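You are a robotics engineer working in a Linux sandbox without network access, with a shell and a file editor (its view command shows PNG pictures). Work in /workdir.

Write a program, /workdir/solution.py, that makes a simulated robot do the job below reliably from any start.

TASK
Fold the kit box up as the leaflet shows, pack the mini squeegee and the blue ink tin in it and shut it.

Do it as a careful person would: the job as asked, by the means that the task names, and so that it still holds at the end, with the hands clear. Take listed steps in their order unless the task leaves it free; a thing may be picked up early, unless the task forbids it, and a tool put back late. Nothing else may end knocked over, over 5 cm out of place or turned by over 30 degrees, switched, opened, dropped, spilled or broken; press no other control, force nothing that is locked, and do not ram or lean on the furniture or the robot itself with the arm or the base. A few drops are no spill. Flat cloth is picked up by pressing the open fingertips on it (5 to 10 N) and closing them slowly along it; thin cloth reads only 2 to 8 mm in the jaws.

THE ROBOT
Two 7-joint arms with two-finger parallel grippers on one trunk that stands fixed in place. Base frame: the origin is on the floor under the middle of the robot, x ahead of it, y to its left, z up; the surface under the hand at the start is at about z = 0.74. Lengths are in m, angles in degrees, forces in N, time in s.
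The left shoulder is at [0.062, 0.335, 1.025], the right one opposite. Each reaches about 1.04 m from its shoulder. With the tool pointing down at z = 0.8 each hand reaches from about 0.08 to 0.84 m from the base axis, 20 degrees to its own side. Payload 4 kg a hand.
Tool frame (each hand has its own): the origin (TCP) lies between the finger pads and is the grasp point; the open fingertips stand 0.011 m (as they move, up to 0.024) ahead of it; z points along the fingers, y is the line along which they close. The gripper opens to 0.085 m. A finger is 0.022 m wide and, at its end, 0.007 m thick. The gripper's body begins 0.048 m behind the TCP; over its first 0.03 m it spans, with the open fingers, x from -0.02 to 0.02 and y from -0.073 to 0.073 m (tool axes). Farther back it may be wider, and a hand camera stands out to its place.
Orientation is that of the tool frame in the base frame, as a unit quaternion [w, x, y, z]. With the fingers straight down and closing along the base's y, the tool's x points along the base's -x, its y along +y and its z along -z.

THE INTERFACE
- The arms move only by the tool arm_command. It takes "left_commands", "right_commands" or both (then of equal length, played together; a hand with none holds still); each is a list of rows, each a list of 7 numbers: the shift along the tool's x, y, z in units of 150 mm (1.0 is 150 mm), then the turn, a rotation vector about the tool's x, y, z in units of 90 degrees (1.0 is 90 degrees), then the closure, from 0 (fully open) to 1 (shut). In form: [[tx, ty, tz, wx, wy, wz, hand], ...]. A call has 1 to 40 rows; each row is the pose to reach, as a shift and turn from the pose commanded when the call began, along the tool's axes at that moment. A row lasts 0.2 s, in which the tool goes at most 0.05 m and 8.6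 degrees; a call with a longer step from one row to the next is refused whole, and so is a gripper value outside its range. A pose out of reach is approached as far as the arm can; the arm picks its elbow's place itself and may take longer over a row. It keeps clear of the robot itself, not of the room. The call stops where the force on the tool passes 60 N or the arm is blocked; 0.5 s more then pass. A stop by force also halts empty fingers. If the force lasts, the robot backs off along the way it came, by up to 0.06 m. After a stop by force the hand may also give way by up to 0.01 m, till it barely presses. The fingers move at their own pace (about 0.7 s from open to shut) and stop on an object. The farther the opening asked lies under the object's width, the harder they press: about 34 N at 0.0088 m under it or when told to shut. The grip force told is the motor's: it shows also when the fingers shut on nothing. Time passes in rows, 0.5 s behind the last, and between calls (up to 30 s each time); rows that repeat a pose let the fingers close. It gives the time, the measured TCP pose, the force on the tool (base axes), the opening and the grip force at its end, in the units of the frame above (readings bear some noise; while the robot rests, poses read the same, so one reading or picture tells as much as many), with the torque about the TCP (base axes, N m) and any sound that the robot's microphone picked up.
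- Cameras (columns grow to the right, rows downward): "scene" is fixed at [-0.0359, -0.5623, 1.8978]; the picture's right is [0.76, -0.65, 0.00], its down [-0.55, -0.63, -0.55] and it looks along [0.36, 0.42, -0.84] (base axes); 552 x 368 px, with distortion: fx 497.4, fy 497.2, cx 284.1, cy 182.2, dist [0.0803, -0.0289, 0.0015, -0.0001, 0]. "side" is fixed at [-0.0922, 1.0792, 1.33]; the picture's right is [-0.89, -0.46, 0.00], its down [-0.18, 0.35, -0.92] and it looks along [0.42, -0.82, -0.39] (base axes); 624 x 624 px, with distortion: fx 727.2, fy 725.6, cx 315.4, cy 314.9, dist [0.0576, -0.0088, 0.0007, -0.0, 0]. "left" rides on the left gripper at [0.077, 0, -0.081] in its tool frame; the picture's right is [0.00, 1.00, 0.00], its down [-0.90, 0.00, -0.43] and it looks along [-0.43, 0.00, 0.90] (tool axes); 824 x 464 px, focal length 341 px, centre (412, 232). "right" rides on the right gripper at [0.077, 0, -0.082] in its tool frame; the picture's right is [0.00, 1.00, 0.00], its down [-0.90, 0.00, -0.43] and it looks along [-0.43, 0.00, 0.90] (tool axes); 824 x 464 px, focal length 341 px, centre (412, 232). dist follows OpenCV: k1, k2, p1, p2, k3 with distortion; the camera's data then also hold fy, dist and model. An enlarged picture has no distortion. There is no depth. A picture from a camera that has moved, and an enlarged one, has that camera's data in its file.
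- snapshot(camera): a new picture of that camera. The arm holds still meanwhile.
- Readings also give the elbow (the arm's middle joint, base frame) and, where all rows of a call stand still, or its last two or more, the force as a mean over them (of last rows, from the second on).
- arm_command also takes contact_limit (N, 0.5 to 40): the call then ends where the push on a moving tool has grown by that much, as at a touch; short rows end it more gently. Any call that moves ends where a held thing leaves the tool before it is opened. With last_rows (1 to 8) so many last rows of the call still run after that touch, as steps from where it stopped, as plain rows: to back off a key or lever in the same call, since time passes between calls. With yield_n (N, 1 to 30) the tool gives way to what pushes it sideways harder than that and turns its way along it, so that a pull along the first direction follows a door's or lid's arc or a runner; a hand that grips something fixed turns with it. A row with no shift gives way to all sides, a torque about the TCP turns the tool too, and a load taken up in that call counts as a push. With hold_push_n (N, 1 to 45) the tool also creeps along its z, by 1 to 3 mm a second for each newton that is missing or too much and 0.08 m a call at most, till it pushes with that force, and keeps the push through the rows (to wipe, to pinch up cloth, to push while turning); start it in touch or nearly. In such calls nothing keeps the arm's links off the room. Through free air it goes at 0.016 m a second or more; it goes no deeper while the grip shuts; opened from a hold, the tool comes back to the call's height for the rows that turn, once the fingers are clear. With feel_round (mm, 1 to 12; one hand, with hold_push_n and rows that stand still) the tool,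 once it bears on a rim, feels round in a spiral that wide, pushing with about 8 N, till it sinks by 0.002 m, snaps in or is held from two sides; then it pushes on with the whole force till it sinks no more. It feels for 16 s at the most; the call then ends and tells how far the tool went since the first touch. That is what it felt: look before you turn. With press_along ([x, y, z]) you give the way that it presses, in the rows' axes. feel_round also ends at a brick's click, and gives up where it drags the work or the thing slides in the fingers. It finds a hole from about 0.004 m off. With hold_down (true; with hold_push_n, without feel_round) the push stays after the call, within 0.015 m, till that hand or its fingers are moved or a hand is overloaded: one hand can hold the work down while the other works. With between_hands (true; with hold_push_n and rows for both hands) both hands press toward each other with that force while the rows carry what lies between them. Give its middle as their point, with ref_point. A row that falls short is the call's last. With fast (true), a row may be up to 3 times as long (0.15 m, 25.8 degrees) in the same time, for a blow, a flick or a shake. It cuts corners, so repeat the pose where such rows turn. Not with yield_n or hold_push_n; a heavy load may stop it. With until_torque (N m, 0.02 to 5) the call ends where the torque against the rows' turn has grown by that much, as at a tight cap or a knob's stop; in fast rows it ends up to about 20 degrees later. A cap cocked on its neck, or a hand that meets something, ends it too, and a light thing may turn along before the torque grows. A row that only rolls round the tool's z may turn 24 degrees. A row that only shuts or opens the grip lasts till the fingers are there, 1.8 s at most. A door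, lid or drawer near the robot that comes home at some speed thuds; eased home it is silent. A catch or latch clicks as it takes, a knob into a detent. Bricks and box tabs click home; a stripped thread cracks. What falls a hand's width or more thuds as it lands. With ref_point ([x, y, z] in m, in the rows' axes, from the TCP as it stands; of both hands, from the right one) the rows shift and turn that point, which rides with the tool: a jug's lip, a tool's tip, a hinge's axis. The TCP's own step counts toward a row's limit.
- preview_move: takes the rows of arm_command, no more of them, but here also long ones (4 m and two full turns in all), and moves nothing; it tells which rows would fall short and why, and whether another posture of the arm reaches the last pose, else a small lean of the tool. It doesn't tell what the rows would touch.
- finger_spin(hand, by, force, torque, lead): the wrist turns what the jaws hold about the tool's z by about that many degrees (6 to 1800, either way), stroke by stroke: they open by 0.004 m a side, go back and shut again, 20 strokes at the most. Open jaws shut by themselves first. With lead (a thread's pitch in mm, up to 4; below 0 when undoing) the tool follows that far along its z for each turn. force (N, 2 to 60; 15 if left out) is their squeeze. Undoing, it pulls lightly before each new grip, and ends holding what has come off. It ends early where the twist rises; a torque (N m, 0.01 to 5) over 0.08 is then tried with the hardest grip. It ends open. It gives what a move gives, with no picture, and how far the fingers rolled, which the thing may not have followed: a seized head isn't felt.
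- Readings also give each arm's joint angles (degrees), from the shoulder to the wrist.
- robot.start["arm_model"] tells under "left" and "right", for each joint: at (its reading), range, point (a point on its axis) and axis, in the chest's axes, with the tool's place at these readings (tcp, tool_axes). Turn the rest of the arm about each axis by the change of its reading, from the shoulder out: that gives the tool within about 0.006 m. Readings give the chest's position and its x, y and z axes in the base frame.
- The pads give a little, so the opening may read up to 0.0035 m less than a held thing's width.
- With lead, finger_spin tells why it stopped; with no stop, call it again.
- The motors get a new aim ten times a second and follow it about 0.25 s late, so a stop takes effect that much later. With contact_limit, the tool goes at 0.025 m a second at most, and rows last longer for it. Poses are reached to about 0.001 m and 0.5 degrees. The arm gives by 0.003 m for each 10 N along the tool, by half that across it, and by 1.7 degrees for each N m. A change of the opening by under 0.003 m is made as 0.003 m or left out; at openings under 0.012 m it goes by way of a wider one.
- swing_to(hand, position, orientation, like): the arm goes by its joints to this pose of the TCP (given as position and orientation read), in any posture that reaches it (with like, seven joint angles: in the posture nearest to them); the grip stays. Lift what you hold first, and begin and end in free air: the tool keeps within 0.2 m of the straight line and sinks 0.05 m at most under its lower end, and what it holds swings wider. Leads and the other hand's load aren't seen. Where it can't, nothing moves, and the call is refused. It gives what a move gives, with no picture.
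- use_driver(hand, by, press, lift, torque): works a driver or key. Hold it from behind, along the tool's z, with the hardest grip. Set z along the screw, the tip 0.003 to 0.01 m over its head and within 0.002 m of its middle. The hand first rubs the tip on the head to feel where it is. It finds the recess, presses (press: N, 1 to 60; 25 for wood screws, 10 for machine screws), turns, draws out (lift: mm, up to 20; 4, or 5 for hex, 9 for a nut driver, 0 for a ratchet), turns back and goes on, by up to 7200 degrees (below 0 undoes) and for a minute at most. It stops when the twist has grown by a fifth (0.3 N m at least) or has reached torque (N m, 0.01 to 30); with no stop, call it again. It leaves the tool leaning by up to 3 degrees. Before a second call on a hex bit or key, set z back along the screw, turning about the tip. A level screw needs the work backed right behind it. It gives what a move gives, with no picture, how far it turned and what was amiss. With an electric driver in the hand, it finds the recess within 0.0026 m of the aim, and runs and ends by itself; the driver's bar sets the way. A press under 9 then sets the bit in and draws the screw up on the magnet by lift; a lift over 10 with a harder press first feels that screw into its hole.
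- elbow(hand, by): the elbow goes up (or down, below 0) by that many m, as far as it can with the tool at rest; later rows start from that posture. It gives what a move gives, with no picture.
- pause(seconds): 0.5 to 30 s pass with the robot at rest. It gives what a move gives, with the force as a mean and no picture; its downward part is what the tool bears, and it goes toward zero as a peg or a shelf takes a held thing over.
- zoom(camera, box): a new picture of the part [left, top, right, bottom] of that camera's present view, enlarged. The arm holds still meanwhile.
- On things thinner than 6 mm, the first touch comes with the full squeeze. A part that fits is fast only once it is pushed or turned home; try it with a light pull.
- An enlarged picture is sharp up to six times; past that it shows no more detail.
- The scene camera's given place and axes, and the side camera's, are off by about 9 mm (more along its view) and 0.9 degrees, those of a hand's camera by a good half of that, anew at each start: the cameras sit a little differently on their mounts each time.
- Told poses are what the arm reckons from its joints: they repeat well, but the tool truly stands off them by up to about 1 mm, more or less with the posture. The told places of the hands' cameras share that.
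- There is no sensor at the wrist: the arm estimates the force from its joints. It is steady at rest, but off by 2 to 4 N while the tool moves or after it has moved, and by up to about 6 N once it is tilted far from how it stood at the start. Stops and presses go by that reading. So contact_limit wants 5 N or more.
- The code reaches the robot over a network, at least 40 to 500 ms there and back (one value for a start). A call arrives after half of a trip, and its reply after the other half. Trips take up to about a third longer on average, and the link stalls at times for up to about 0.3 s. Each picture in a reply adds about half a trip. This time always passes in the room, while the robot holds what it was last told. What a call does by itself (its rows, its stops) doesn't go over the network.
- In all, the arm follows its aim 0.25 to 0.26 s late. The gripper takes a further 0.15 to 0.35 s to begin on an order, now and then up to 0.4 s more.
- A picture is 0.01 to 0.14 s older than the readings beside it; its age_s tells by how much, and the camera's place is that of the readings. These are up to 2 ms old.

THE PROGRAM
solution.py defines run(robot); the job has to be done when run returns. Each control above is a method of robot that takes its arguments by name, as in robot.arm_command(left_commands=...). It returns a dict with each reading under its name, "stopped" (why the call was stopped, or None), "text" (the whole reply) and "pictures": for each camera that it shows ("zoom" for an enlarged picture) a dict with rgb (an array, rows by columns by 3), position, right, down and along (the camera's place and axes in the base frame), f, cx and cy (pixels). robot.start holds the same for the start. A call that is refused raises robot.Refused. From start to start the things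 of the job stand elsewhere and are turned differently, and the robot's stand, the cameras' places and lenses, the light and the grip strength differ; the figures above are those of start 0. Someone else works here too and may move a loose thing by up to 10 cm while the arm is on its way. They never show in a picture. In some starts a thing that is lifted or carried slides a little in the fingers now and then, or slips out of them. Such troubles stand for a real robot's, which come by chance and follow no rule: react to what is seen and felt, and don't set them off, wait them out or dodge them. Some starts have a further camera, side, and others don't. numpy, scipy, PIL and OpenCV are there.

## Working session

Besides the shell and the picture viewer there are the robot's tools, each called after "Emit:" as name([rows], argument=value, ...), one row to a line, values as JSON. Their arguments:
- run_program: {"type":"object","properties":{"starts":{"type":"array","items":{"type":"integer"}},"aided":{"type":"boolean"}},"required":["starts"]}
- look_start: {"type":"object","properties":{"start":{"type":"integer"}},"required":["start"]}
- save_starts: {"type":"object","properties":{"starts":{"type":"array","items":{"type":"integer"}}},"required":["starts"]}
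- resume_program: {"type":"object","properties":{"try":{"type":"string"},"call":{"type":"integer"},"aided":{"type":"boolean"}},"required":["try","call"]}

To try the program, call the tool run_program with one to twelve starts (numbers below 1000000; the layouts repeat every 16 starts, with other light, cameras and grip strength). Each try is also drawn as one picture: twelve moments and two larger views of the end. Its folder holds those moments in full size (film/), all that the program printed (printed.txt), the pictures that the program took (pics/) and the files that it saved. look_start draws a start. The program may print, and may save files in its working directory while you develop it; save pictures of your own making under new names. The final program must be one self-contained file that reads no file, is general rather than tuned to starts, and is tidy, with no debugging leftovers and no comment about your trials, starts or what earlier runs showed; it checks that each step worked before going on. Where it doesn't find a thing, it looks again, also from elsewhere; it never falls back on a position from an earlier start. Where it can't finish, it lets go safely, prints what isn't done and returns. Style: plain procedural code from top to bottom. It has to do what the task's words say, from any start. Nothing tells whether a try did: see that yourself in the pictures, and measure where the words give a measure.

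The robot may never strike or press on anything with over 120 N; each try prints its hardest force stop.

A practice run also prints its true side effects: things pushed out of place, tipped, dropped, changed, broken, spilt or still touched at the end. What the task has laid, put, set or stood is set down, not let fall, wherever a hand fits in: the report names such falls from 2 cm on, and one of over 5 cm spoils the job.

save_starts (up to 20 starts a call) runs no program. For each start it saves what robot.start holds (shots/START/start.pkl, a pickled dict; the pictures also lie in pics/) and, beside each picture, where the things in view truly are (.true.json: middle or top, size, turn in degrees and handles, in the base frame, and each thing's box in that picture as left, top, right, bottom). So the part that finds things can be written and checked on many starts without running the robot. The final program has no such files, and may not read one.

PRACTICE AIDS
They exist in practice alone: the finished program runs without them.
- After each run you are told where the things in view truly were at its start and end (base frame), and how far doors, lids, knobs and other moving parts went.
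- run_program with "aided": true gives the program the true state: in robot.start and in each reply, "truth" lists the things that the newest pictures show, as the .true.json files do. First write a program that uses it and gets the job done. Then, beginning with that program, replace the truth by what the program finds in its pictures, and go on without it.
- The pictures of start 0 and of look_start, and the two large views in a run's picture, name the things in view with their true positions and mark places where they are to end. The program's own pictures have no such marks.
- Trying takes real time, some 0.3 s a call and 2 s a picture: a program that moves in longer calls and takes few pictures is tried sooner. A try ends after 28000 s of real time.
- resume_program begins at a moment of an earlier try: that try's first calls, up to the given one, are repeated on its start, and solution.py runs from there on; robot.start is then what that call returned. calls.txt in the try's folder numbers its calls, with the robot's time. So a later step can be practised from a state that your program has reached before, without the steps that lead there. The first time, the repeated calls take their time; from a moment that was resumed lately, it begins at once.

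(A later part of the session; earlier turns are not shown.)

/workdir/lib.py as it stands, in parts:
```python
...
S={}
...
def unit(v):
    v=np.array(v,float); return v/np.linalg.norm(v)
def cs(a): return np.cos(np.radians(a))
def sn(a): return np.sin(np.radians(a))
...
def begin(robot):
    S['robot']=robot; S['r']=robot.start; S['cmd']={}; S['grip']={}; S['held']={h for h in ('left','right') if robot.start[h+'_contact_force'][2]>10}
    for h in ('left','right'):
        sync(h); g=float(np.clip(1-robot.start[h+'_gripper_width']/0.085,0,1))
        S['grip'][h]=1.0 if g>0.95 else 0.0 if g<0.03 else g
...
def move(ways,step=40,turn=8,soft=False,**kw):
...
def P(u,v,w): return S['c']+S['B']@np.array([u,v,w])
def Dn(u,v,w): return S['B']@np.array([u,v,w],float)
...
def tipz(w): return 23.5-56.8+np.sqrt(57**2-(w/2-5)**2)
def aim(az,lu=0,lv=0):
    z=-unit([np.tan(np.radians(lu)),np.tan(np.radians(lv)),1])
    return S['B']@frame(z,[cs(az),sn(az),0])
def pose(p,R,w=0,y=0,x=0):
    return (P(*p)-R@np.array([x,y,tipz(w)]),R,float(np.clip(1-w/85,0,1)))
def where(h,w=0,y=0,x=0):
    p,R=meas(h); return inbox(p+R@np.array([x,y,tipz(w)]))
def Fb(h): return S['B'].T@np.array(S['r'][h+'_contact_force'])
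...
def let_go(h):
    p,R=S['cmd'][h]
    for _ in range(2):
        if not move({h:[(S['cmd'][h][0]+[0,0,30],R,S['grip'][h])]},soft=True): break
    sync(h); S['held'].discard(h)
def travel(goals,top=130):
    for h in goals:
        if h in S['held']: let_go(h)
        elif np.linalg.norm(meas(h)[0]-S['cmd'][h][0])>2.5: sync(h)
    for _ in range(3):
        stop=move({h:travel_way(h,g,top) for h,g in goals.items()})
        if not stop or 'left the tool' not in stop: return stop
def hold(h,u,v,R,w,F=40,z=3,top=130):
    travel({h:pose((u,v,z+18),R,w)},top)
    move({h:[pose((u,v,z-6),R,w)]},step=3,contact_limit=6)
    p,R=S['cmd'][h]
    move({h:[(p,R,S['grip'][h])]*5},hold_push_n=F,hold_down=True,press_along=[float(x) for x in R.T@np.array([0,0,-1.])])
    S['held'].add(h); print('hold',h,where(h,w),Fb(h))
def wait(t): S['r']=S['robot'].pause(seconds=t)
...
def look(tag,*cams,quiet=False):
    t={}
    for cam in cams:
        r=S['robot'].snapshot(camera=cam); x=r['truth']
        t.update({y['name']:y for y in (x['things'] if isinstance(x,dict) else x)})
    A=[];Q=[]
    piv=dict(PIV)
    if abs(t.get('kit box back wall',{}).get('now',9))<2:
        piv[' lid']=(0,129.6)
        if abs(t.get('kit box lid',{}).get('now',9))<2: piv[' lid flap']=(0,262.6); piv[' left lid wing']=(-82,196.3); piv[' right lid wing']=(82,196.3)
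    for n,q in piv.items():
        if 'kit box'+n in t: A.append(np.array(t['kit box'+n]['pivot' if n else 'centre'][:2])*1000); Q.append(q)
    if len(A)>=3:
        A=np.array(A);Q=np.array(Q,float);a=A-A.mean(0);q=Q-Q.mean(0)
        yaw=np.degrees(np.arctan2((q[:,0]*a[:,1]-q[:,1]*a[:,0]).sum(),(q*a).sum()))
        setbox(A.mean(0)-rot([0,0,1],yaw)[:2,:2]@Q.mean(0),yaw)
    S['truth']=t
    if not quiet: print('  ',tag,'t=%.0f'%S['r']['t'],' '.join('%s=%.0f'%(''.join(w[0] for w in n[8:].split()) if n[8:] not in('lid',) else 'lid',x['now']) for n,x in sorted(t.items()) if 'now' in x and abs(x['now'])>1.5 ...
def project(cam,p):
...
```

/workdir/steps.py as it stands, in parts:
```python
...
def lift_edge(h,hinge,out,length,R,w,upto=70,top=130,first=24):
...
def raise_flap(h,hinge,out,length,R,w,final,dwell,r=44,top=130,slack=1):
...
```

Emit:
resume_program(try="019_start12", call=130, aided=true)

```text
start 12: the program ran to its end; ended at 332 s after 30 calls; force stops 0; side effects: none; picture: runs/022_start12/film.png
truly, at the start (base frame, m): kit box middle [0.476, 0.139, 0.741], turned -8.0 degrees; mini squeegee middle [0.454, -0.241, 0.748], turned -89.0 degrees; kit box inside top [0.477, 0.141, 0.743], turned -8.0 degrees; blue ink tin middle [0.452, -0.135, 0.748], turned -110.0 degrees; kit box back wall middle [0.49, 0.239, 0.741], turned to -0.0 degrees (shut 90.0, open 0.0); kit box lid middle [0.503, 0.334, 0.741], turned to 0.0 degrees (shut 90.0, open 0.0); kit box left back ear middle [0.375, 0.251, 0.741], turned to 0.0 degrees (shut 90.0, open 0.0); kit box right back ear middle [0.604, 0.221, 0.741], turned to 0.0 degrees (shut 90.0, open 0.0); kit box left lid wing middle [0.4, 0.351, 0.741], turned to 0.0 degrees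 (shut 90.0, open 0.0); kit box right lid wing middle [0.606, 0.323, 0.741], turned to 0.0 degrees (shut 90.0, open 0.0); kit box left side middle [0.362, 0.155, 0.741], turned to -0.0 degrees (shut 90.0, open 0.0); kit box right side middle [0.591, 0.124, 0.741], turned to -0.0 degrees (shut 90.0, open 0.0); kit box lid flap middle [0.515, 0.424, 0.741], turned to -0.0 degrees (shut 90.0, open 0.0); kit box front wall middle [0.463, 0.039, 0.741], turned to -0.0 degrees (shut 90.0, open 0.0); kit box inner wall middle [0.454, -0.024, 0.741], turned to -0.0 degrees (shut 90.0, open 0.0); kit box left front ear middle [0.349, 0.058, 0.741], turned to -0.0 degrees (shut 90.0, open 0.0)
truly, at the end (base frame, m): kit box middle [0.482, 0.141, 0.742], turned -8.0 degrees; mini squeegee middle [0.454, -0.241, 0.748], turned -89.0 degrees; kit box inside top [0.483, 0.143, 0.743], turned -8.0 degrees; blue ink tin middle [0.452, -0.135, 0.748], turned -110.0 degrees; kit box wall top middle [0.473, 0.073, 0.799], turned to 91.1 degrees (shut 90.0, open 0.0); kit box right front ear middle [0.53, 0.065, 0.771], turned to 89.6 degrees (shut 90.0, open 0.0); kit box inner wall middle [0.473, 0.077, 0.771], turned to 88.2 degrees (shut 90.0, open 0.0); kit box front wall middle [0.472, 0.07, 0.771], turned to 89.5 degrees (shut 90.0, open 0.0); kit box left front ear middle [0.416, 0.081, 0.771], turned to 89.6 degrees (shut 90.0, open 0.0); kit box right side middle [0.568, 0.129, 0.771], turned to 89.5 degrees (shut 90.0, open 0.0); kit box left side middle [0.396, 0.153, 0.771], turned to 89.5 degrees (shut 90.0, open 0.0); kit box left back ear middle [0.435, 0.218, 0.771], turned to 86.7 degrees (shut 90.0, open 0.0); kit box right back ear middle [0.549, 0.203, 0.771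], turned to 85.0 degrees (shut 90.0, open 0.0); kit box back wall middle [0.496, 0.241, 0.742], turned to -0.0 degrees (shut 90.0, open 0.0); kit box lid middle [0.509, 0.335, 0.741], turned to 0.0 degrees (shut 90.0, open 0.0); kit box left lid wing middle [0.407, 0.353, 0.742], turned to 0.2 degrees (shut 90.0, open 0.0)
truly, parts that move: kit box back wall turns from 90 (shut) to 0 (open) degrees: -0 at the start, -1.3 to 0.5 on the way, -0 at the end; kit box lid turns from 90 (shut) to 0 (open) degrees: 0 at the start, -0.3 to 0.2 on the way, 0 at the end; kit box left back ear turns from 90 (shut) to 0 (open) degrees: 0 at the start, 0 to 86.8 on the way, 86.7 at the end; kit box right back ear turns from 90 (shut) to 0 (open) degrees: 0 at the start, 0 to 85 on the way, 85 at the end; kit box left lid wing turns from 90 (shut) to 0 (open) degrees: 0 at the start, 0 to 0.2 on the way, 0.2 at the end; kit box right lid wing turns from 90 (shut) to 0 (open) degrees: 0 at the start, 0 to 0 on the way, 0 at the end; kit box left side turns from 90 (shut) to 0 (open) degrees: -0 at the start, -0 to 89.5 on the way, 89.5 at the end; kit box right side turns from 90 (shut) to 0 (open) degrees: -0 at the start, -0 to 89.5 on the way, 89.5 at the end
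   start t=301 fw=90 iw=121 lbe=87 lfe=90 ls=88 rbe=85 rfe=90 rs=88 wt=58 [481.2 142.1] -8.1 tilt 0
[ 42.2 -68.2  19.9] [-1.1  3.2  0.3] 0.0101 6.6
   pinch t=307 fw=90 iw=121 lbe=87 lfe=90 ls=88 rbe=85 rfe=90 rs=88 wt=59 [481.3 142. ] -8.2 tilt 0
62 [-39.2 -65.8  65. ] [0.7 2.  9.3] 0.0094 5.1
   down t=317 fw=90 iw=119 lbe=87 lfe=90 ls=88 rbe=85 rfe=90 rs=88 wt=60 [483.1 141.4] -8.0 tilt 0
57 [-40.9 -66.7  64.4] [-4.4  3.4 20.5] 0.0094 5.9
   down t=319 fw=90 iw=117 lbe=87 lfe=90 ls=88 rbe=85 rfe=90 rs=88 wt=63 [483.2 141.3] -7.9 tilt 1
   >> 321.3 ['heard: click, click']
52 [-40.8 -65.9  62.5] [-4.9  4.7 27.5] 0.0097 6.3
   down t=321 fw=90 iw=100 lbe=87 lfe=90 ls=89 rbe=85 rfe=90 rs=89 wt=81 [483.5 141.3] -7.8 tilt 1
47 [-40.4 -64.6  60.3] [-6.4  8.  34.6] 0.0101 7.0
   down t=323 fw=90 iw=96 lbe=87 lfe=90 ls=89 rbe=85 rfe=90 rs=89 wt=85 [483.4 141.3] -7.6 tilt 1
42 [-40.  -64.7  59.4] [-8.2  8.  42.8] 0.0101 6.9
   down t=325 fw=90 iw=89 lbe=87 lfe=90 ls=89 rbe=85 rfe=90 rs=89 wt=92 [483.5 140.9] -7.6 tilt 1
   open t=330 fw=90 iw=88 lbe=87 lfe=90 ls=90 rbe=85 rfe=90 rs=90 wt=91 [482.2 141. ] -8.0 tilt 0
```

```bash
cd /workdir && tail -8 runs/022_start12/calls.txt | tr '\n' ';'; cat >> steps.py <<'E'
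def wings(final=165):
    F,K=S['F'],S['K']
    for s in (-1,1):
        hold(F,-s*22,158,aim(-90,0,-28),42)
        look('',F,K,'scene')
        raise_flap(K,(s*82,222),(s,0),49,aim(90,s*4,0),70,final,10,r=38,slack=4)
        look('wing',F,K,'scene')
        travel({K:pose((0,300,130),aim(90,0,0),70)})
def lid_flap(final=170):
    F,K=S['F'],S['K']; az=0 if S['B'][0,0]>0 else 180
    hold(F,0,30,aim(-90,0,-15),42)
    look('',F,K,'scene')
    raise_flap(K,(0,262.6),(0,1),49.4,aim(az,0,4),70,final,10,r=38,slack=4)
    look('flap',F,K,'scene')
E
cat > e1.py <<'E'
def run(robot):
    begin(robot)
    look('start','left','scene')
    F,K=S['F'],S['K']
    travel({K:pose((0,300,130),aim(90,0,0),70)})
    wings()
    lid_flap()
    look('end','side')
E
cat lib.py steps.py e1.py > solution.py; python3 fake.py 12 2>&1 | grep "FAKE\|rror\|line"
```

```text
153 325.7 s snapshot;154 326.1 s snapshot;155 327.5 s arm_command;156 328.9 s arm_command;157 330.1 s arm_command;158 330.5 s snapshot;159 331.0 s snapshot;160 331.4 s snapshot;   FAKE call 16 t=35 {} gap 14
   FAKE call 19 t=48 {} gap 15
   FAKE call 36 t=71 {} gap 14
   FAKE call 39 t=84 {} gap 15
FAKE done 63 121
```

Emit:
resume_program(try="022_start12", call=157, aided=true)

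```text
start 12: the program ran to its end; ended at 478 s after 64 calls; force stops 0; side effects: kit is still touched; picture: runs/023_start12/film.png
truly, at the start (base frame, m): kit box middle [0.476, 0.139, 0.741], turned -8.0 degrees; mini squeegee middle [0.454, -0.241, 0.748], turned -89.0 degrees; kit box inside top [0.477, 0.141, 0.743], turned -8.0 degrees; blue ink tin middle [0.452, -0.135, 0.748], turned -110.0 degrees; kit box back wall middle [0.49, 0.239, 0.741], turned to -0.0 degrees (shut 90.0, open 0.0); kit box lid middle [0.503, 0.334, 0.741], turned to 0.0 degrees (shut 90.0, open 0.0); kit box left back ear middle [0.375, 0.251, 0.741], turned to 0.0 degrees (shut 90.0, open 0.0); kit box right back ear middle [0.604, 0.221, 0.741], turned to 0.0 degrees (shut 90.0, open 0.0); kit box left lid wing middle [0.4, 0.351, 0.741], turned to 0.0 degrees (shut 90.0, open 0.0); kit box right lid wing middle [0.606, 0.323, 0.741], turned to 0.0 degrees (shut 90.0, open 0.0); kit box left side middle [0.362, 0.155, 0.741], turned to -0.0 degrees (shut 90.0, open 0.0); kit box right side middle [0.591, 0.124, 0.741], turned to -0.0 degrees (shut 90.0, open 0.0); kit box lid flap middle [0.515, 0.424, 0.741], turned to -0.0 degrees (shut 90.0, open 0.0); kit box front wall middle [0.463, 0.039, 0.741], turned to -0.0 degrees (shut 90.0, open 0.0); kit box inner wall middle [0.454, -0.024, 0.741], turned to -0.0 degrees (shut 90.0, open 0.0); kit box left front ear middle [0.349, 0.058, 0.741], turned to -0.0 degrees (shut 90.0, open 0.0)
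truly, at the end (base frame, m): kit box middle [0.487, 0.147, 0.741], turned -8.0 degrees; mini squeegee middle [0.454, -0.241, 0.748], turned -89.0 degrees; kit box inside top [0.488, 0.149, 0.743], turned -8.0 degrees; blue ink tin middle [0.452, -0.135, 0.748], turned -110.0 degrees; kit box right back ear middle [0.554, 0.209, 0.771], turned to 84.9 degrees (shut 90.0, open 0.0); kit box left back ear middle [0.44, 0.224, 0.771], turned to 86.6 degrees (shut 90.0, open 0.0); kit box back wall middle [0.501, 0.247, 0.741], turned to 0.1 degrees (shut 90.0, open 0.0); kit box lid flap middle [0.523, 0.402, 0.766], turned to 103.4 degrees (shut 90.0, open 0.0); kit box right side middle [0.573, 0.135, 0.771], turned to 89.3 degrees (shut 90.0, open 0.0); kit box inner wall middle [0.478, 0.083, 0.771], turned to 88.5 degrees (shut 90.0, open 0.0); kit box left side middle [0.401, 0.159, 0.771], turned to 89.4 degrees (shut 90.0, open 0.0); kit box front wall middle [0.477, 0.076, 0.771], turned to 89.5 degrees (shut 90.0, open 0.0); kit box wall top middle [0.478, 0.079, 0.799], turned to 90.8 degrees (shut 90.0, open 0.0); kit box lid middle [0.514, 0.342, 0.742], turned to -0.0 degrees (shut 90.0, open 0.0); kit box right lid wing middle [0.592, 0.334, 0.763], turned to 99.8 degrees (shut 90.0, open 0.0); kit box left lid wing middle [0.437, 0.356, 0.763], turned to 98.7 degrees (shut 90.0, open 0.0)
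truly, parts that move: kit box back wall turns from 90 (shut) to 0 (open) degrees: -0 at the start, -1.3 to 1.2 on the way, 0.1 at the end; kit box lid turns from 90 (shut) to 0 (open) degrees: 0 at the start, -0.3 to 4.3 on the way, -0 at the end; kit box left back ear turns from 90 (shut) to 0 (open) degrees: 0 at the start, 0 to 86.8 on the way, 86.6 at the end; kit box right back ear turns from 90 (shut) to 0 (open) degrees: 0 at the start, 0 to 85 on the way, 84.9 at the end; kit box left lid wing turns from 90 (shut) to 0 (open) degrees: 0 at the start, 0 to 164.9 on the way, 98.7 at the end; kit box right lid wing turns from 90 (shut) to 0 (open) degrees: 0 at the start, 0 to 166.9 on the way, 99.8 at the end; kit box left side turns from 90 (shut) to 0 (open) degrees: -0 at the start, -0 to 89.5 on the way, 89.4 at the end; kit box right side turns from 90 (shut) to 0 (open) degrees: -0 at the start, -0 to 89.5 on the way, 89.3 at the end
   start t=330 fw=90 iw=88 lbe=87 lfe=90 ls=90 rbe=85 rfe=90 rs=90 wt=91 [482.2 141. ] -8.0 tilt 0
hold right [ 24.4 161.5   7.3] [ -5.9 -13.3  32.7]
    t=349 fw=90 iw=88 lbe=87 ls=90 rbe=85 rs=90 wt=91 [484. 144.] -7.9 tilt 0
   touch z 0.4 edge -1.0 lag 8.9 [-5.6  1.6  2.4]
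   stage1 edge -3.2 [-8.7  4.6  0.2]
   up [-97.5 221.9  42. ] [-2.6 -0.3  3.1]
   cmd 169 got 166.6 [ 1.2 -1.8  3.4]
   held t=379 fw=90 iw=88 lbe=87 llw=165 ls=89 rbe=85 rs=89 wt=91 [486.8 146. ] -8.1 tilt 0
   wing t=383 fw=90 iw=88 lbe=87 llw=99 ls=89 rbe=85 rs=89 wt=91 [487. 146.] -8.0 tilt 0
hold right [-20.8 161.4   7.1] [ -3.2 -12.9  32.3]
    t=396 fw=90 iw=88 lbe=87 llw=99 ls=89 rbe=85 rs=89 wt=91 [485.8 145. ] -8.0 tilt 0
   touch z -0.5 edge -1.0 lag 6.0 [10.7  2.3  0. ]
   stage1 edge -1.8 [9.8 0.1 0.6]
   up [ 97.4 221.9  41.4] [ 5.  -1.5  0. ]
   cmd 169 got 168.0 [0.3 0.3 2.7]
   held t=426 fw=90 iw=88 lbe=87 llw=99 ls=89 rbe=85 rlw=167 rs=89 wt=91 [486.2 146.2] -7.9 tilt 0
   wing t=429 fw=90 iw=88 lbe=87 llw=99 ls=89 rbe=85 rlw=100 rs=89 wt=91 [486.2 146.3] -7.8 tilt 0
hold right [ 2.2 30.8  4.8] [ -5.4 -13.5  38.3]
    t=441 fw=90 iw=88 lbe=87 llw=99 ls=89 rbe=85 rlw=100 rs=89 wt=91 [486.  145.2] -7.9 tilt 0
   touch z 0.5 edge 0.4 lag 6.0 [ 3.  10.6  0.9]
   stage1 edge 3.0 [ 2.3 11.4  2.3]
   up [ -0.  282.5  44.5] [-1.   6.   4.6]
   cmd 174 got 172.0 [1.4 1.4 4.8]
   held t=472 fw=90 iw=88 lbe=87 llw=99 ls=89 lf=172 rbe=85 rlw=100 rs=89 wt=91 [487. 147.] -7.9 tilt 0
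   flap t=476 fw=90 iw=88 lbe=87 llw=99 ls=89 lf=103 rbe=85 rlw=100 rs=89 wt=91 [487.2 147. ] -7.9 tilt 0
   end t=476 fw=90 iw=88 lbe=87 llw=99 ls=89 lf=103 rbe=85 rlw=100 rs=89 wt=91 [487.2 147.1] -7.9 tilt 0
```

```bash
cd /workdir && tail -5 runs/023_start12/calls.txt | tr '\n' ';'; cat >> steps.py <<'E'
def lid_point(b,l,s,off=1.5):
    a=b+l
    return np.array([0,71.6+58*cs(b)+s*cs(a)+off*sn(a),1.5+58*sn(b)+s*sn(a)-off*cs(a)])
def hold_front(F=25):
    h=S['F']; az=0 if S['B'][0,0]>0 else 180
    R=aim(az,0,-60); y=-np.sign(R[:,1]@Dn(0,1,1))*6.5
    travel({h:pose((0,-71,80),R,0,y)})
    move({h:[pose((0,-71,54),R,0,y)]},step=3,contact_limit=6)
    p,R=S['cmd'][h]
    move({h:[(p,R,1)]*5},hold_push_n=F,hold_down=True,press_along=[float(x) for x in R.T@np.array([0,0,-1.])])
    S['held'].add(h); print('hold',h,where(h,0,y),Fb(h))
def shut_lid():
    F,K=S['F'],S['K']; az=0 if S['B'][0,0]>0 else 180
    sy=np.sign(aim(az)[:,1]@Dn(0,1,0))
    A=lambda p,lean=4,w=60,dy=0: pose(p,aim(az,0,lean),w,sy*(w/2+dy))
    travel({K:A((0,270,20))})
    move({K:[A((0,270,-6))]},step=2,contact_limit=6)
    z=where(K,60,sy*30)[2]-0.3
    move({K:[A((0,267,z)),A((0,258,z))]},step=4,soft=True)
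    e=where(K,60,sy*30)[1]-264.1; print('   z %.1f edge %.1f'%(z,e),Fb(K))
    move({K:[A((0,129.6+e+129.5*cs(a),z+134.5*sn(a))) for a in np.linspace(0,33,12)]},step=8,soft=True)
    look('stage1',F,'scene'); print(Fb(K))
    move({K:[A((0,129.6+137*cs(a),z+134.5*sn(a))) for a in (28,20,12)]+[A((0,272,z+2))]},step=10,soft=True)
    look('rest',F,'scene')
    m=25
    move({K:[A(lid_point(b,l,133)+[0,1.5,-m]) for b,l in ((0,14),(2,22),(8,28),(20,33),(35,37),(50,40))]},step=8,soft=True)
    look('up',F,'scene'); print(Fb(K))
    s0=133-m
    move({K:[A(lid_point(b,l,s0),lean) for b,l,lean in ((65,42,8),(78,44,20),(86,50,40))]},step=8,soft=True)
    look('over',F,'scene','side'); print(Fb(K))
    move({K:[A(lid_point(86,50,s0),44)]+[A(lid_point(86,51,s0-6.5),50,w,6.5) for w in (60,50,40,30,20,10,0,0)]},step=8,soft=True)
    look('closed',F,'scene'); print(Fb(K))
    for seq in (((87,60,42),(87,66,38)),((87,74,33),),((88,82,27),),((90,90,20),)):
        move({K:[A(lid_point(b,l,s0-6.5),lean,0,6.5) for b,l,lean in seq]},step=5,soft=True)
        look('down',F,'scene'); print(Fb(K))
    move({K:[A(lid_point(90,90,s0-6.5)-[0,2,8],20,0,6.5)]},step=3,soft=True)
    wait(12); look('press',F,'scene','side'); print(Fb(K))
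    move({K:[A(lid_point(90,90,s0-6.5)+[0,0,10],20,0,6.5)]},step=3,soft=True); look('eased',F,'scene')
    move({K:[A((0,100,200),20,0,6.5)]},step=20)
    look('free',F,'scene','side')
E
cat > e1.py <<'E'
def run(robot):
    begin(robot)
    look('start','left','scene')
    F,K=S['F'],S['K']
    travel({K:pose((0,300,130),aim(0,0,0),70)})
    hold_front()
    look('',F,K,'scene')
    shut_lid()
E
cat lib.py steps.py e1.py > solution.py; python3 fake.py 12 2>&1 | grep "FAKE\|rror\|line"
```

```text
217 475.8 s arm_command;218 476.1 s snapshot;219 476.5 s snapshot;220 476.9 s snapshot;221 477.3 s snapshot;   FAKE call 41 t=47 {} gap 16
   FAKE call 46 t=61 {} gap 17
FAKE done 52 63
```

Emit:
resume_program(try="023_start12", call=217, aided=true)

```text
start 12: the program ran to its end; ended at 557 s after 53 calls; force stops 0; side effects: kit front is still touched; kit roll is still touched; picture: runs/024_start12/film.png
truly, at the start (base frame, m): kit box middle [0.476, 0.139, 0.741], turned -8.0 degrees; mini squeegee middle [0.454, -0.241, 0.748], turned -89.0 degrees; kit box inside top [0.477, 0.141, 0.743], turned -8.0 degrees; blue ink tin middle [0.452, -0.135, 0.748], turned -110.0 degrees; kit box back wall middle [0.49, 0.239, 0.741], turned to -0.0 degrees (shut 90.0, open 0.0); kit box lid middle [0.503, 0.334, 0.741], turned to 0.0 degrees (shut 90.0, open 0.0); kit box left back ear middle [0.375, 0.251, 0.741], turned to 0.0 degrees (shut 90.0, open 0.0); kit box right back ear middle [0.604, 0.221, 0.741], turned to 0.0 degrees (shut 90.0, open 0.0); kit box left lid wing middle [0.4, 0.351, 0.741], turned to 0.0 degrees (shut 90.0, open 0.0); kit box right lid wing middle [0.606, 0.323, 0.741], turned to 0.0 degrees (shut 90.0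, open 0.0); kit box left side middle [0.362, 0.155, 0.741], turned to -0.0 degrees (shut 90.0, open 0.0); kit box right side middle [0.591, 0.124, 0.741], turned to -0.0 degrees (shut 90.0, open 0.0); kit box lid flap middle [0.515, 0.424, 0.741], turned to -0.0 degrees (shut 90.0, open 0.0); kit box front wall middle [0.463, 0.039, 0.741], turned to -0.0 degrees (shut 90.0, open 0.0); kit box inner wall middle [0.454, -0.024, 0.741], turned to -0.0 degrees (shut 90.0, open 0.0); kit box left front ear middle [0.349, 0.058, 0.741], turned to -0.0 degrees (shut 90.0, open 0.0)
truly, at the end (base frame, m): kit box middle [0.487, 0.147, 0.741], turned -8.0 degrees; mini squeegee middle [0.454, -0.241, 0.748], turned -89.0 degrees; kit box inside top [0.487, 0.149, 0.743], turned -8.0 degrees; blue ink tin middle [0.452, -0.135, 0.748], turned -110.0 degrees; kit box wall top middle [0.477, 0.08, 0.799], turned to 90.7 degrees (shut 90.0, open 0.0); kit box front wall middle [0.477, 0.076, 0.771], turned to 90.4 degrees (shut 90.0, open 0.0); kit box inner wall middle [0.478, 0.083, 0.771], turned to 88.6 degrees (shut 90.0, open 0.0); kit box left side middle [0.401, 0.159, 0.771], turned to 89.4 degrees (shut 90.0, open 0.0); kit box right side middle [0.573, 0.135, 0.771], turned to 89.4 degrees (shut 90.0, open 0.0); kit box left back ear middle [0.439, 0.224, 0.771], turned to 86.5 degrees (shut 90.0, open 0.0); kit box right back ear middle [0.553, 0.209, 0.771], turned to 84.8 degrees (shut 90.0, open 0.0); kit box lid flap middle [0.518, 0.368, 0.836], turned to 102.9 degrees (shut 90.0, open 0.0); kit box left lid wing middle [0.433, 0.333, 0.802], turned to 98.6 degrees (shut 90.0, open 0.0); kit box right lid wing middle [0.589, 0.311, 0.802], turned to 99.7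 degrees (shut 90.0, open 0.0); kit box lid middle [0.512, 0.331, 0.783], turned to 28.2 degrees (shut 90.0, open 0.0); kit box back wall middle [0.501, 0.247, 0.744], turned to 4.8 degrees (shut 90.0, open 0.0)
truly, parts that move: kit box back wall turns from 90 (shut) to 0 (open) degrees: -0 at the start, -0.2 to 26.5 on the way, 4.8 at the end; kit box lid turns from 90 (shut) to 0 (open) degrees: 0 at the start, -0.1 to 68.3 on the way, 28.2 at the end; kit box left back ear turns from 90 (shut) to 0 (open) degrees: 0 at the start, 0 to 86.7 on the way, 86.5 at the end; kit box right back ear turns from 90 (shut) to 0 (open) degrees: 0 at the start, 0 to 85 on the way, 84.8 at the end; kit box left lid wing turns from 90 (shut) to 0 (open) degrees: 0 at the start, 0 to 164.9 on the way, 98.6 at the end; kit box right lid wing turns from 90 (shut) to 0 (open) degrees: 0 at the start, 0 to 166.9 on the way, 99.7 at the end; kit box left side turns from 90 (shut) to 0 (open) degrees: -0 at the start, -0 to 89.5 on the way, 89.4 at the end; kit box right side turns from 90 (shut) to 0 (open) degrees: -0 at the start, -0 to 89.5 on the way, 89.4 at the end
   start t=476 fw=90 iw=88 lbe=87 ls=89 lf=103 rbe=85 rfe=90 rlw=100 rs=89 wt=91 [487.2 146.9] -7.9 tilt 0
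hold right [ -0.5 -70.3  57.4] [ 2.1 -3.9 23.8]
    t=491 fw=90 iw=88 lbe=87 llw=99 ls=89 lf=103 rbe=85 rlw=100 rs=89 wt=91 [486.8 146.1] -8.0 tilt 0
   z -0.0 edge -1.5 [0.5 5.3 1.9]
   stage1 t=503 bw=3 fw=90 iw=89 lbe=87 llw=99 ls=89 lid=29 lf=103 rbe=85 rlw=100 rs=89 wt=91 [486.8 146. ] -8.0 tilt 0
[1.  6.9 2.4]
   rest t=507 fw=90 iw=89 lbe=87 llw=99 ls=89 lid=3 lf=103 rbe=85 rlw=100 rs=89 wt=91 [486.8 146.1] -8.0 tilt 0
   up t=515 bw=26 fw=90 iw=89 lbe=87 llw=99 ls=89 lid=68 lf=103 rbe=85 rlw=100 rs=89 wt=91 [486.8 146. ] -8.0 tilt 0
[ 1.6  0.7 -0.9]
   over t=519 bw=5 fw=90 iw=89 lbe=87 llw=99 ls=89 lid=28 lf=103 rbe=85 rlw=100 rs=89 wt=91 [486.8 146.6] -7.8 tilt 0
[ 0.1 -1.1  0.8]
   closed t=523 bw=5 fw=90 iw=89 lbe=87 llw=99 ls=89 lid=28 lf=103 rbe=85 rlw=100 rs=89 wt=91 [486.8 146.8] -8.0 tilt 0
[ 0.7 -1.   0.1]
   down t=526 bw=5 fw=90 iw=89 lbe=87 llw=99 ls=89 lid=28 lf=103 rbe=85 rlw=100 rs=89 wt=91 [486.8 147. ] -8.0 tilt 0
[ 0.7 -0.9  1.3]
   down t=528 bw=5 fw=90 iw=89 lbe=87 llw=99 ls=89 lid=28 lf=103 rbe=85 rlw=100 rs=89 wt=91 [486.8 147. ] -8.0 tilt 0
[ 0.2 -0.8  0.3]
   down t=531 bw=5 fw=90 iw=89 lbe=87 llw=99 ls=89 lid=28 lf=103 rbe=85 rlw=100 rs=89 wt=91 [486.8 147. ] -8.0 tilt 0
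[ 0.6 -0.6  1.6]
   down t=533 bw=5 fw=90 iw=89 lbe=87 llw=99 ls=89 lid=28 lf=103 rbe=85 rlw=100 rs=89 wt=91 [486.8 147. ] -8.0 tilt 0
[ 0.3 -1.3  0.7]
   press t=548 bw=5 fw=90 iw=89 lbe=86 llw=99 ls=89 lid=28 lf=103 rbe=85 rlw=100 rs=89 wt=91 [486.8 147. ] -8.0 tilt 0
[ 2.  -0.6 -0.3]
   eased t=552 bw=5 fw=90 iw=89 lbe=86 llw=99 ls=89 lid=28 lf=103 rbe=85 rlw=100 rs=89 wt=91 [486.8 147. ] -8.0 tilt 0
   free t=555 bw=5 fw=90 iw=89 lbe=86 llw=99 ls=89 lid=28 lf=103 rbe=85 rlw=100 rs=89 wt=91 [486.8 147. ] -8.0 tilt 0
```

```bash
cd /workdir && python3 - <<'E'
s=open('lib.py').read()
s=s.replace('''def pose(p,R,w=0,y=0,x=0):
    return (P(*p)-R@np.array([x,y,tipz(w)])''','''def pose(p,R,w=0,y=0,x=0,up=0):
    return (P(*p)-R@np.array([x,y,tipz(w)-up])''')
open('lib.py','w').write(s)
s=open('steps.py').read()
s=s[:s.index('def shut_lid')]+'''def shut_lid():
    F,K=S['F'],S['K']; az=0 if S['B'][0,0]>0 else 180
    sy=np.sign(aim(az)[:,1]@Dn(0,1,0))
    A=lambda p,lean=4,w=80,dy=0,up=0: pose(p,aim(az,0,lean),w,sy*(w/2+dy),0,up)
    travel({K:A((0,270,20))})
    move({K:[A((0,270,-6))]},step=2,contact_limit=6)
    z=where(K,80,sy*40)[2]-0.3
    move({K:[A((0,267,z)),A((0,257,z))]},step=4,soft=True)
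    e=where(K,80,sy*40)[1]-264.1; print('   z %.1f edge %.1f'%(z,e),Fb(K))
    move({K:[A((0,129.6+e+128.5*cs(a),z+134.5*sn(a))) for a in np.linspace(0,24,9)]},step=8,soft=True)
    look('stage1',F,'scene'); print(Fb(K))
    move({K:[A(lid_point(b,l,133-lag),lean,up=m) for b,l,lag,lean,m in ((1,25,5,15,2),(3,26,5,28,6),(6,27,4,40,15),(9,28,2,45,28),(12,28,0,45,40))]},step=6,turn=6,soft=True)
    look('under',F,'scene','side'); print(Fb(K))
    s0=93
    for seq in (((18,27),(25,27),(35,29),(45,31)),((62,37),(74,42)),((83,48),(88,53))):
        move({K:[A(lid_point(b,l,s0),45) for b,l in seq]},step=8,soft=True)
        look('up',F,'scene'); print(Fb(K))
    move({K:[A(lid_point(88,54,s0-6.5),50,w,6.5) for w in (80,70,60,50,40,30,20,10,0,0)]},step=8,soft=True)
    look('closed',F,'scene'); print(Fb(K))
    for seq in (((89,60,42),(89,66,38)),((89,74,33),),((89,82,27),),((90,90,20),)):
        move({K:[A(lid_point(b,l,s0-6.5),lean,0,6.5) for b,l,lean in seq]},step=5,soft=True)
        look('down',F,'scene'); print(Fb(K))
    move({K:[A(lid_point(90,90,s0-6.5)-[0,2,8],20,0,6.5)]},step=3,soft=True)
    wait(12); look('press',F,'scene','side'); print(Fb(K))
    move({K:[A(lid_point(90,90,s0-6.5)+[0,0,10],20,0,6.5)]},step=3,soft=True); look('eased',F,'scene')
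    move({K:[A((0,100,200),20,0,6.5)]},step=20)
    look('free',F,'scene','side')
'''
open('steps.py','w').write(s)
s=open('lib.py').read()
s=s.replace("for n,x in sorted(t.items()) if 'now' in x and abs(x['now'])>1.5)","for n,x in sorted(t.items()) if 'now' in x and abs(x['now']-S['ang'].get(n,0))>1.5 and not S['ang'].update({n:x['now']}))")
s=s.replace("S['robot']=robot;","S['ang']={}; S['robot']=robot;")
open('lib.py','w').write(s)
E
cat > e1.py <<'E'
def run(robot):
    begin(robot)
    look('start','left','right','scene')
    shut_lid()
E
cat lib.py steps.py e1.py > solution.py; python3 fake.py 12 2>&1 | grep "FAKE\|rror\|line"; grep -n "" runs/024_start12/calls.txt | sed -n 217,232p | tr '\n' ';'
```

```text
FAKE done 49 48
217:217 475.8 s arm_command;218:218 476.1 s snapshot;219:219 476.5 s snapshot;220:220 478.6 s arm_command;221:221 480.9 s arm_command;222:222 486.3 s arm_command;223:223 489.1 s arm_command;224:224 490.9 s arm_command;225:225 491.2 s snapshot;226:226 491.6 s snapshot;227:227 492.0 s snapshot;228:228 495.1 s arm_command;229:229 498.6 s arm_command;230:230 500.2 s arm_command;231:231 503.4 s arm_command;232:232 503.6 s snapshot;
```

Emit:
resume_program(try="024_start12", call=224, aided=true)

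```text
start 12: the program ran to its end; ended at 556 s after 49 calls; force stops 0; side effects: kit front is still touched; kit roll is still touched; picture: runs/025_start12/film.png
truly, at the start (base frame, m): kit box middle [0.476, 0.139, 0.741], turned -8.0 degrees; mini squeegee middle [0.454, -0.241, 0.748], turned -89.0 degrees; kit box inside top [0.477, 0.141, 0.743], turned -8.0 degrees; blue ink tin middle [0.452, -0.135, 0.748], turned -110.0 degrees; kit box back wall middle [0.49, 0.239, 0.741], turned to -0.0 degrees (shut 90.0, open 0.0); kit box lid middle [0.503, 0.334, 0.741], turned to 0.0 degrees (shut 90.0, open 0.0); kit box left back ear middle [0.375, 0.251, 0.741], turned to 0.0 degrees (shut 90.0, open 0.0); kit box right back ear middle [0.604, 0.221, 0.741], turned to 0.0 degrees (shut 90.0, open 0.0); kit box left lid wing middle [0.4, 0.351, 0.741], turned to 0.0 degrees (shut 90.0, open 0.0); kit box right lid wing middle [0.606, 0.323, 0.741], turned to 0.0 degrees (shut 90.0, open 0.0); kit box left side middle [0.362, 0.155, 0.741], turned to -0.0 degrees (shut 90.0, open 0.0); kit box right side middle [0.591, 0.124, 0.741], turned to -0.0 degrees (shut 90.0, open 0.0); kit box lid flap middle [0.515, 0.424, 0.741], turned to -0.0 degrees (shut 90.0, open 0.0); kit box front wall middle [0.463, 0.039, 0.741], turned to -0.0 degrees (shut 90.0, open 0.0); kit box inner wall middle [0.454, -0.024, 0.741], turned to -0.0 degrees (shut 90.0, open 0.0); kit box left front ear middle [0.349, 0.058, 0.741], turned to -0.0 degrees (shut 90.0, open 0.0)
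truly, at the end (base frame, m): kit box middle [0.487, 0.147, 0.741], turned -8.0 degrees; mini squeegee middle [0.454, -0.241, 0.748], turned -89.0 degrees; blue ink tin middle [0.452, -0.135, 0.748], turned -110.0 degrees; kit box wall top middle [0.477, 0.08, 0.799], turned to 90.6 degrees (shut 90.0, open 0.0); kit box front wall middle [0.477, 0.076, 0.771], turned to 90.4 degrees (shut 90.0, open 0.0); kit box inner wall middle [0.478, 0.083, 0.771], turned to 88.6 degrees (shut 90.0, open 0.0); kit box lid flap middle [0.493, 0.195, 0.903], turned to 102.8 degrees (shut 90.0, open 0.0); kit box lid middle [0.499, 0.235, 0.851], turned to 54.8 degrees (shut 90.0, open 0.0); kit box left side middle [0.401, 0.159, 0.771], turned to 89.6 degrees (shut 90.0, open 0.0); kit box right side middle [0.573, 0.135, 0.771], turned to 89.6 degrees (shut 90.0, open 0.0); kit box left lid wing middle [0.418, 0.224, 0.848], turned to 98.6 degrees (shut 90.0, open 0.0); kit box right lid wing middle [0.574, 0.203, 0.848], turned to 99.6 degrees (shut 90.0, open 0.0); kit box left back ear middle [0.44, 0.224, 0.771], turned to 87.0 degrees (shut 90.0, open 0.0); kit box right back ear middle [0.553, 0.208, 0.771], turned to 87.0 degrees (shut 90.0, open 0.0); kit box back wall middle [0.499, 0.236, 0.764], turned to 51.6 degrees (shut 90.0, open 0.0); box leaflet middle [0.828, 0.168, 0.873], turned -87.0 degrees
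truly, parts that move: kit box back wall turns from 90 (shut) to 0 (open) degrees: -0 at the start, -0 to 90.4 on the way, 51.6 at the end; kit box lid turns from 90 (shut) to 0 (open) degrees: 0 at the start, 0 to 93.2 on the way, 54.8 at the end; kit box left back ear turns from 90 (shut) to 0 (open) degrees: 0 at the start, 0 to 90 on the way, 87 at the end; kit box right back ear turns from 90 (shut) to 0 (open) degrees: 0 at the start, 0 to 90 on the way, 87 at the end; kit box left lid wing turns from 90 (shut) to 0 (open) degrees: 0 at the start, 0 to 98.7 on the way, 98.6 at the end; kit box right lid wing turns from 90 (shut) to 0 (open) degrees: 0 at the start, 0 to 99.8 on the way, 99.6 at the end; kit box left side turns from 90 (shut) to 0 (open) degrees: -0 at the start, -0 to 89.6 on the way, 89.6 at the end; kit box right side turns from 90 (shut) to 0 (open) degrees: -0 at the start, -0 to 89.6 on the way, 89.6 at the end
   start t=491 fw=90 iw=88 lbe=87 llw=99 ls=89 lf=103 rbe=85 rlw=100 rs=89 wt=91 [486.8 146.1] -8.0 tilt 0
   z -0.1 edge -1.6 [1.3 8.2 0.2]
   stage1 t=503 bw=5 lid=18 [486.6 146. ] -7.8 tilt 0
[ 0.9 12.1  1.2]
   under t=508 bw=13 lid=26 [486.6 146. ] -7.8 tilt 0
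[1.7 0.1 0.1]
   up t=513 bw=47 lid=28 rbe=86 [486.8 146. ] -8.0 tilt 0
[ 1.8 -0.   0.1]
   up t=517 bw=86 lbe=89 lid=23 rbe=89 [486.8 146. ] -8.0 tilt 0
[-0.7 -0.1  2. ]
   up t=520 bw=90 lid=51 [486.8 146. ] -8.0 tilt 0
[ 1.  -0.9  1.6]
   closed t=524  [486.8 146. ] -8.0 tilt 0
[0.3 0.1 1.9]
   down t=526 lid=64 [486.8 146. ] -8.0 tilt 0
[ 1.9 -0.   3. ]
   down t=528 lid=72 [486.8 146. ] -8.0 tilt 0
[-0.9 -0.9  1.5]
   down t=531 lid=80 [486.8 146.2] -8.0 tilt 0
[-0.3 -0.5  2.4]
   down t=533 lid=89 [486.8 146.4] -7.8 tilt 0
[1.  0.  1.4]
   press t=548 lid=93 [486.8 147. ] -8.0 tilt 0
[1.8 2.  3. ]
   eased t=551 bw=88 lid=86 [486.8 147. ] -8.0 tilt 0
   free t=555 bw=52 lbe=87 lid=55 rbe=87 [486.8 147. ] -8.0 tilt 0
```

```bash
cd /workdir && python3 - <<'E'
s=open('steps.py').read()
s=s[:s.index('def lid_flap')]+'''def lid_flap():
    F,K=S['F'],S['K']; az=0 if S['B'][0,0]>0 else 180
    hold(F,0,30,aim(-90,0,-15),42)
    look('',F,K,'scene')
    f=lift_edge(K,(0,262.6),(0,1),49.4,aim(az,0,4),70,70)
    move({K:[f(8,40),f(-2,38),f(-8,38)]},step=7,soft=True); wait(3); look('held',F)
    move({K:[f(1,40),f(20,40),f(45,40),f(45,80)]},step=15)
    look('flap',F,K,'scene')
def lid_point(b,l,s,off=1.5,u=0):
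    a=b+l
    return np.array([u,71.6+58*cs(b)+s*cs(a)+off*sn(a),1.5+58*sn(b)+s*sn(a)-off*cs(a)])
def flap_point(b,l,f,r):
    a=b+l+f
    return lid_point(b,l,133,0)+[0,r*cs(a)+1.5*sn(a),r*sn(a)-1.5*cs(a)]
def hold_front(F=35):
    h=S['F']; az=180 if S['B'][0,0]>0 else 0; u=55*cs(az)
    R=aim(az,0,-72); y=-np.sign(R[:,1]@Dn(0,1,1))*6.5
    travel({h:pose((u,-70,80),R,0,y)})
    move({h:[pose((u,-70,54),R,0,y)]},step=3,contact_limit=6)
    p,R=S['cmd'][h]
    move({h:[(p,R,1)]*5},hold_push_n=F,hold_down=True,press_along=[float(x) for x in R.T@np.array([0,0,-1.])])
    S['held'].add(h); print('hold',h,where(h,0,y),Fb(h))
def shut_lid():
    F,K=S['F'],S['K']; az=0 if S['B'][0,0]>0 else 180
    sy=np.sign(aim(az)[:,1]@Dn(0,1,0))
    A=lambda p,lean=4,w=85,dy=0,up=0: pose(p,aim(az,0,lean),w,sy*(w/2+dy),0,up)
    travel({K:A((0,312,24))})
    move({K:[A((0,262.6+50*cs(a),50*sn(a)-15)) for a in (45,55,65,75,85)]+[A((0,266,30)),A((0,266,8))]},step=7,soft=True)
    move({K:[A((0,266,-6))]},step=2,contact_limit=8)
    z=where(K,85,sy*42.5)[2]-0.3; look('down',F,'scene')
    move({K:[A((0,266,z)),A((0,257,z))]},step=4,soft=True)
    e=where(K,85,sy*42.5)[1]-264.1; print('   z %.1f edge %.1f'%(z,e),Fb(K))
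    move({K:[A((0,129.6+e+128.5*cs(a),z+134.5*sn(a))) for a in np.linspace(0,24,9)]},step=8,soft=True)
    look('stage1',F,'scene'); print(Fb(K))
    move({K:[A(lid_point(b,l,133-lag),lean,up=m) for b,l,lag,lean,m in ((1,25,5,15,2),(3,26,5,28,6),(6,27,4,40,15),(9,28,2,45,28),(12,28,0,45,40))]},step=6,turn=6,soft=True)
    look('under',F,'scene','side'); print(Fb(K))
    s0=93
    move({K:[A(lid_point(b,l,s0),45) for b,l in ((18,27),(25,27),(35,29),(45,31),(60,37),(72,43),(82,49),(88,54),(90,57))]},step=8,soft=True)
    look('up',F,'scene'); print(Fb(K))
    w=62
    move({K:[A(lid_point(90,57,s0),45,x) for x in (80,74,68,w,w)]},step=8,soft=True)
    move({K:[A(lid_point(90,57,s0),16,w)]},soft=True)
    look('over',F,'scene','side'); print(Fb(K))
    def tuck(b,l,f,r=28):
        depth=r*sn(f)-1.5*cs(f)+1.5
        return pose(flap_point(b,l,f,r),aim(az,0,180-b-l-np.degrees(np.arcsin(depth/w))),w,-sy*w/2)
    for seq in (((90,57,55),(88,59,70),(86,61,85)),((84,63,100),(84,63,118)),((85,69,120),(86,76,120)),((86,80,118),)):
        move({K:[tuck(*x) for x in seq]},step=5,turn=4,soft=True)
        look('tuck',F,'scene','side'); print(Fb(K))
    p=where(K,w,sy*w/2); s1=(p-lid_point(88,78,0))@unit(lid_point(88,78,1)-lid_point(88,78,0)); print('s1',s1)
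    lean=180-166-np.degrees(np.arcsin(27/w))
    move({K:[A(lid_point(88,78,s1),lean+5,w+5),A(lid_point(88,78,s1),lean+12,w+10),A(lid_point(88,78,s1),25,w+10)]},step=5,turn=5,soft=True)
    look('loose',F,'scene','side'); print(Fb(K))
    move({K:[A(lid_point(90,l,s1-6.5),20,w+10,6.5) for l in (78,82,86,90,94)]},step=3,soft=True)
    wait(12); look('press',F,'scene','side'); print(Fb(K))
    move({K:[A(lid_point(90,90,s1-6.5)+[0,0,10],20,w+10,6.5)]},step=3,soft=True); look('eased',F,'scene')
    move({K:[A((0,100,200),20,w+10,6.5)]},step=20)
    let_go(F); travel({F:pose((0,-170,170),aim(180-az,0,-30),85)})
    wait(20)
    look('free',F,'scene','side')
'''
open('steps.py','w').write(s)
E
cat > e1.py <<'E'
def run(robot):
    begin(robot)
    look('start','left','right','scene')
    F,K=S['F'],S['K']
    lid_flap()
    hold_front()
    look('',F,K,'scene')
    shut_lid()
E
cat lib.py steps.py e1.py > solution.py; python3 fake.py 12 2>&1 | grep "FAKE\|rror\|line"; sed -n 190,204p runs/023_start12/calls.txt | tr '\n' ';'
```

```text
   FAKE call 4 t=9 {} gap 2
   FAKE call 5 t=9 {} gap 17
   FAKE call 6 t=11 {} gap 17
FAKE done 86 123
190 404.6 s arm_command;191 406.8 s arm_command;192 411.8 s arm_command;193 414.9 s arm_command;194 425.7 s pause;195 426.0 s snapshot;196 429.1 s arm_command;197 429.3 s snapshot;198 429.8 s snapshot;199 430.2 s snapshot;200 432.4 s arm_command;201 433.4 s arm_command;202 434.7 s arm_command;203 437.2 s arm_command;204 439.6 s arm_command;
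```

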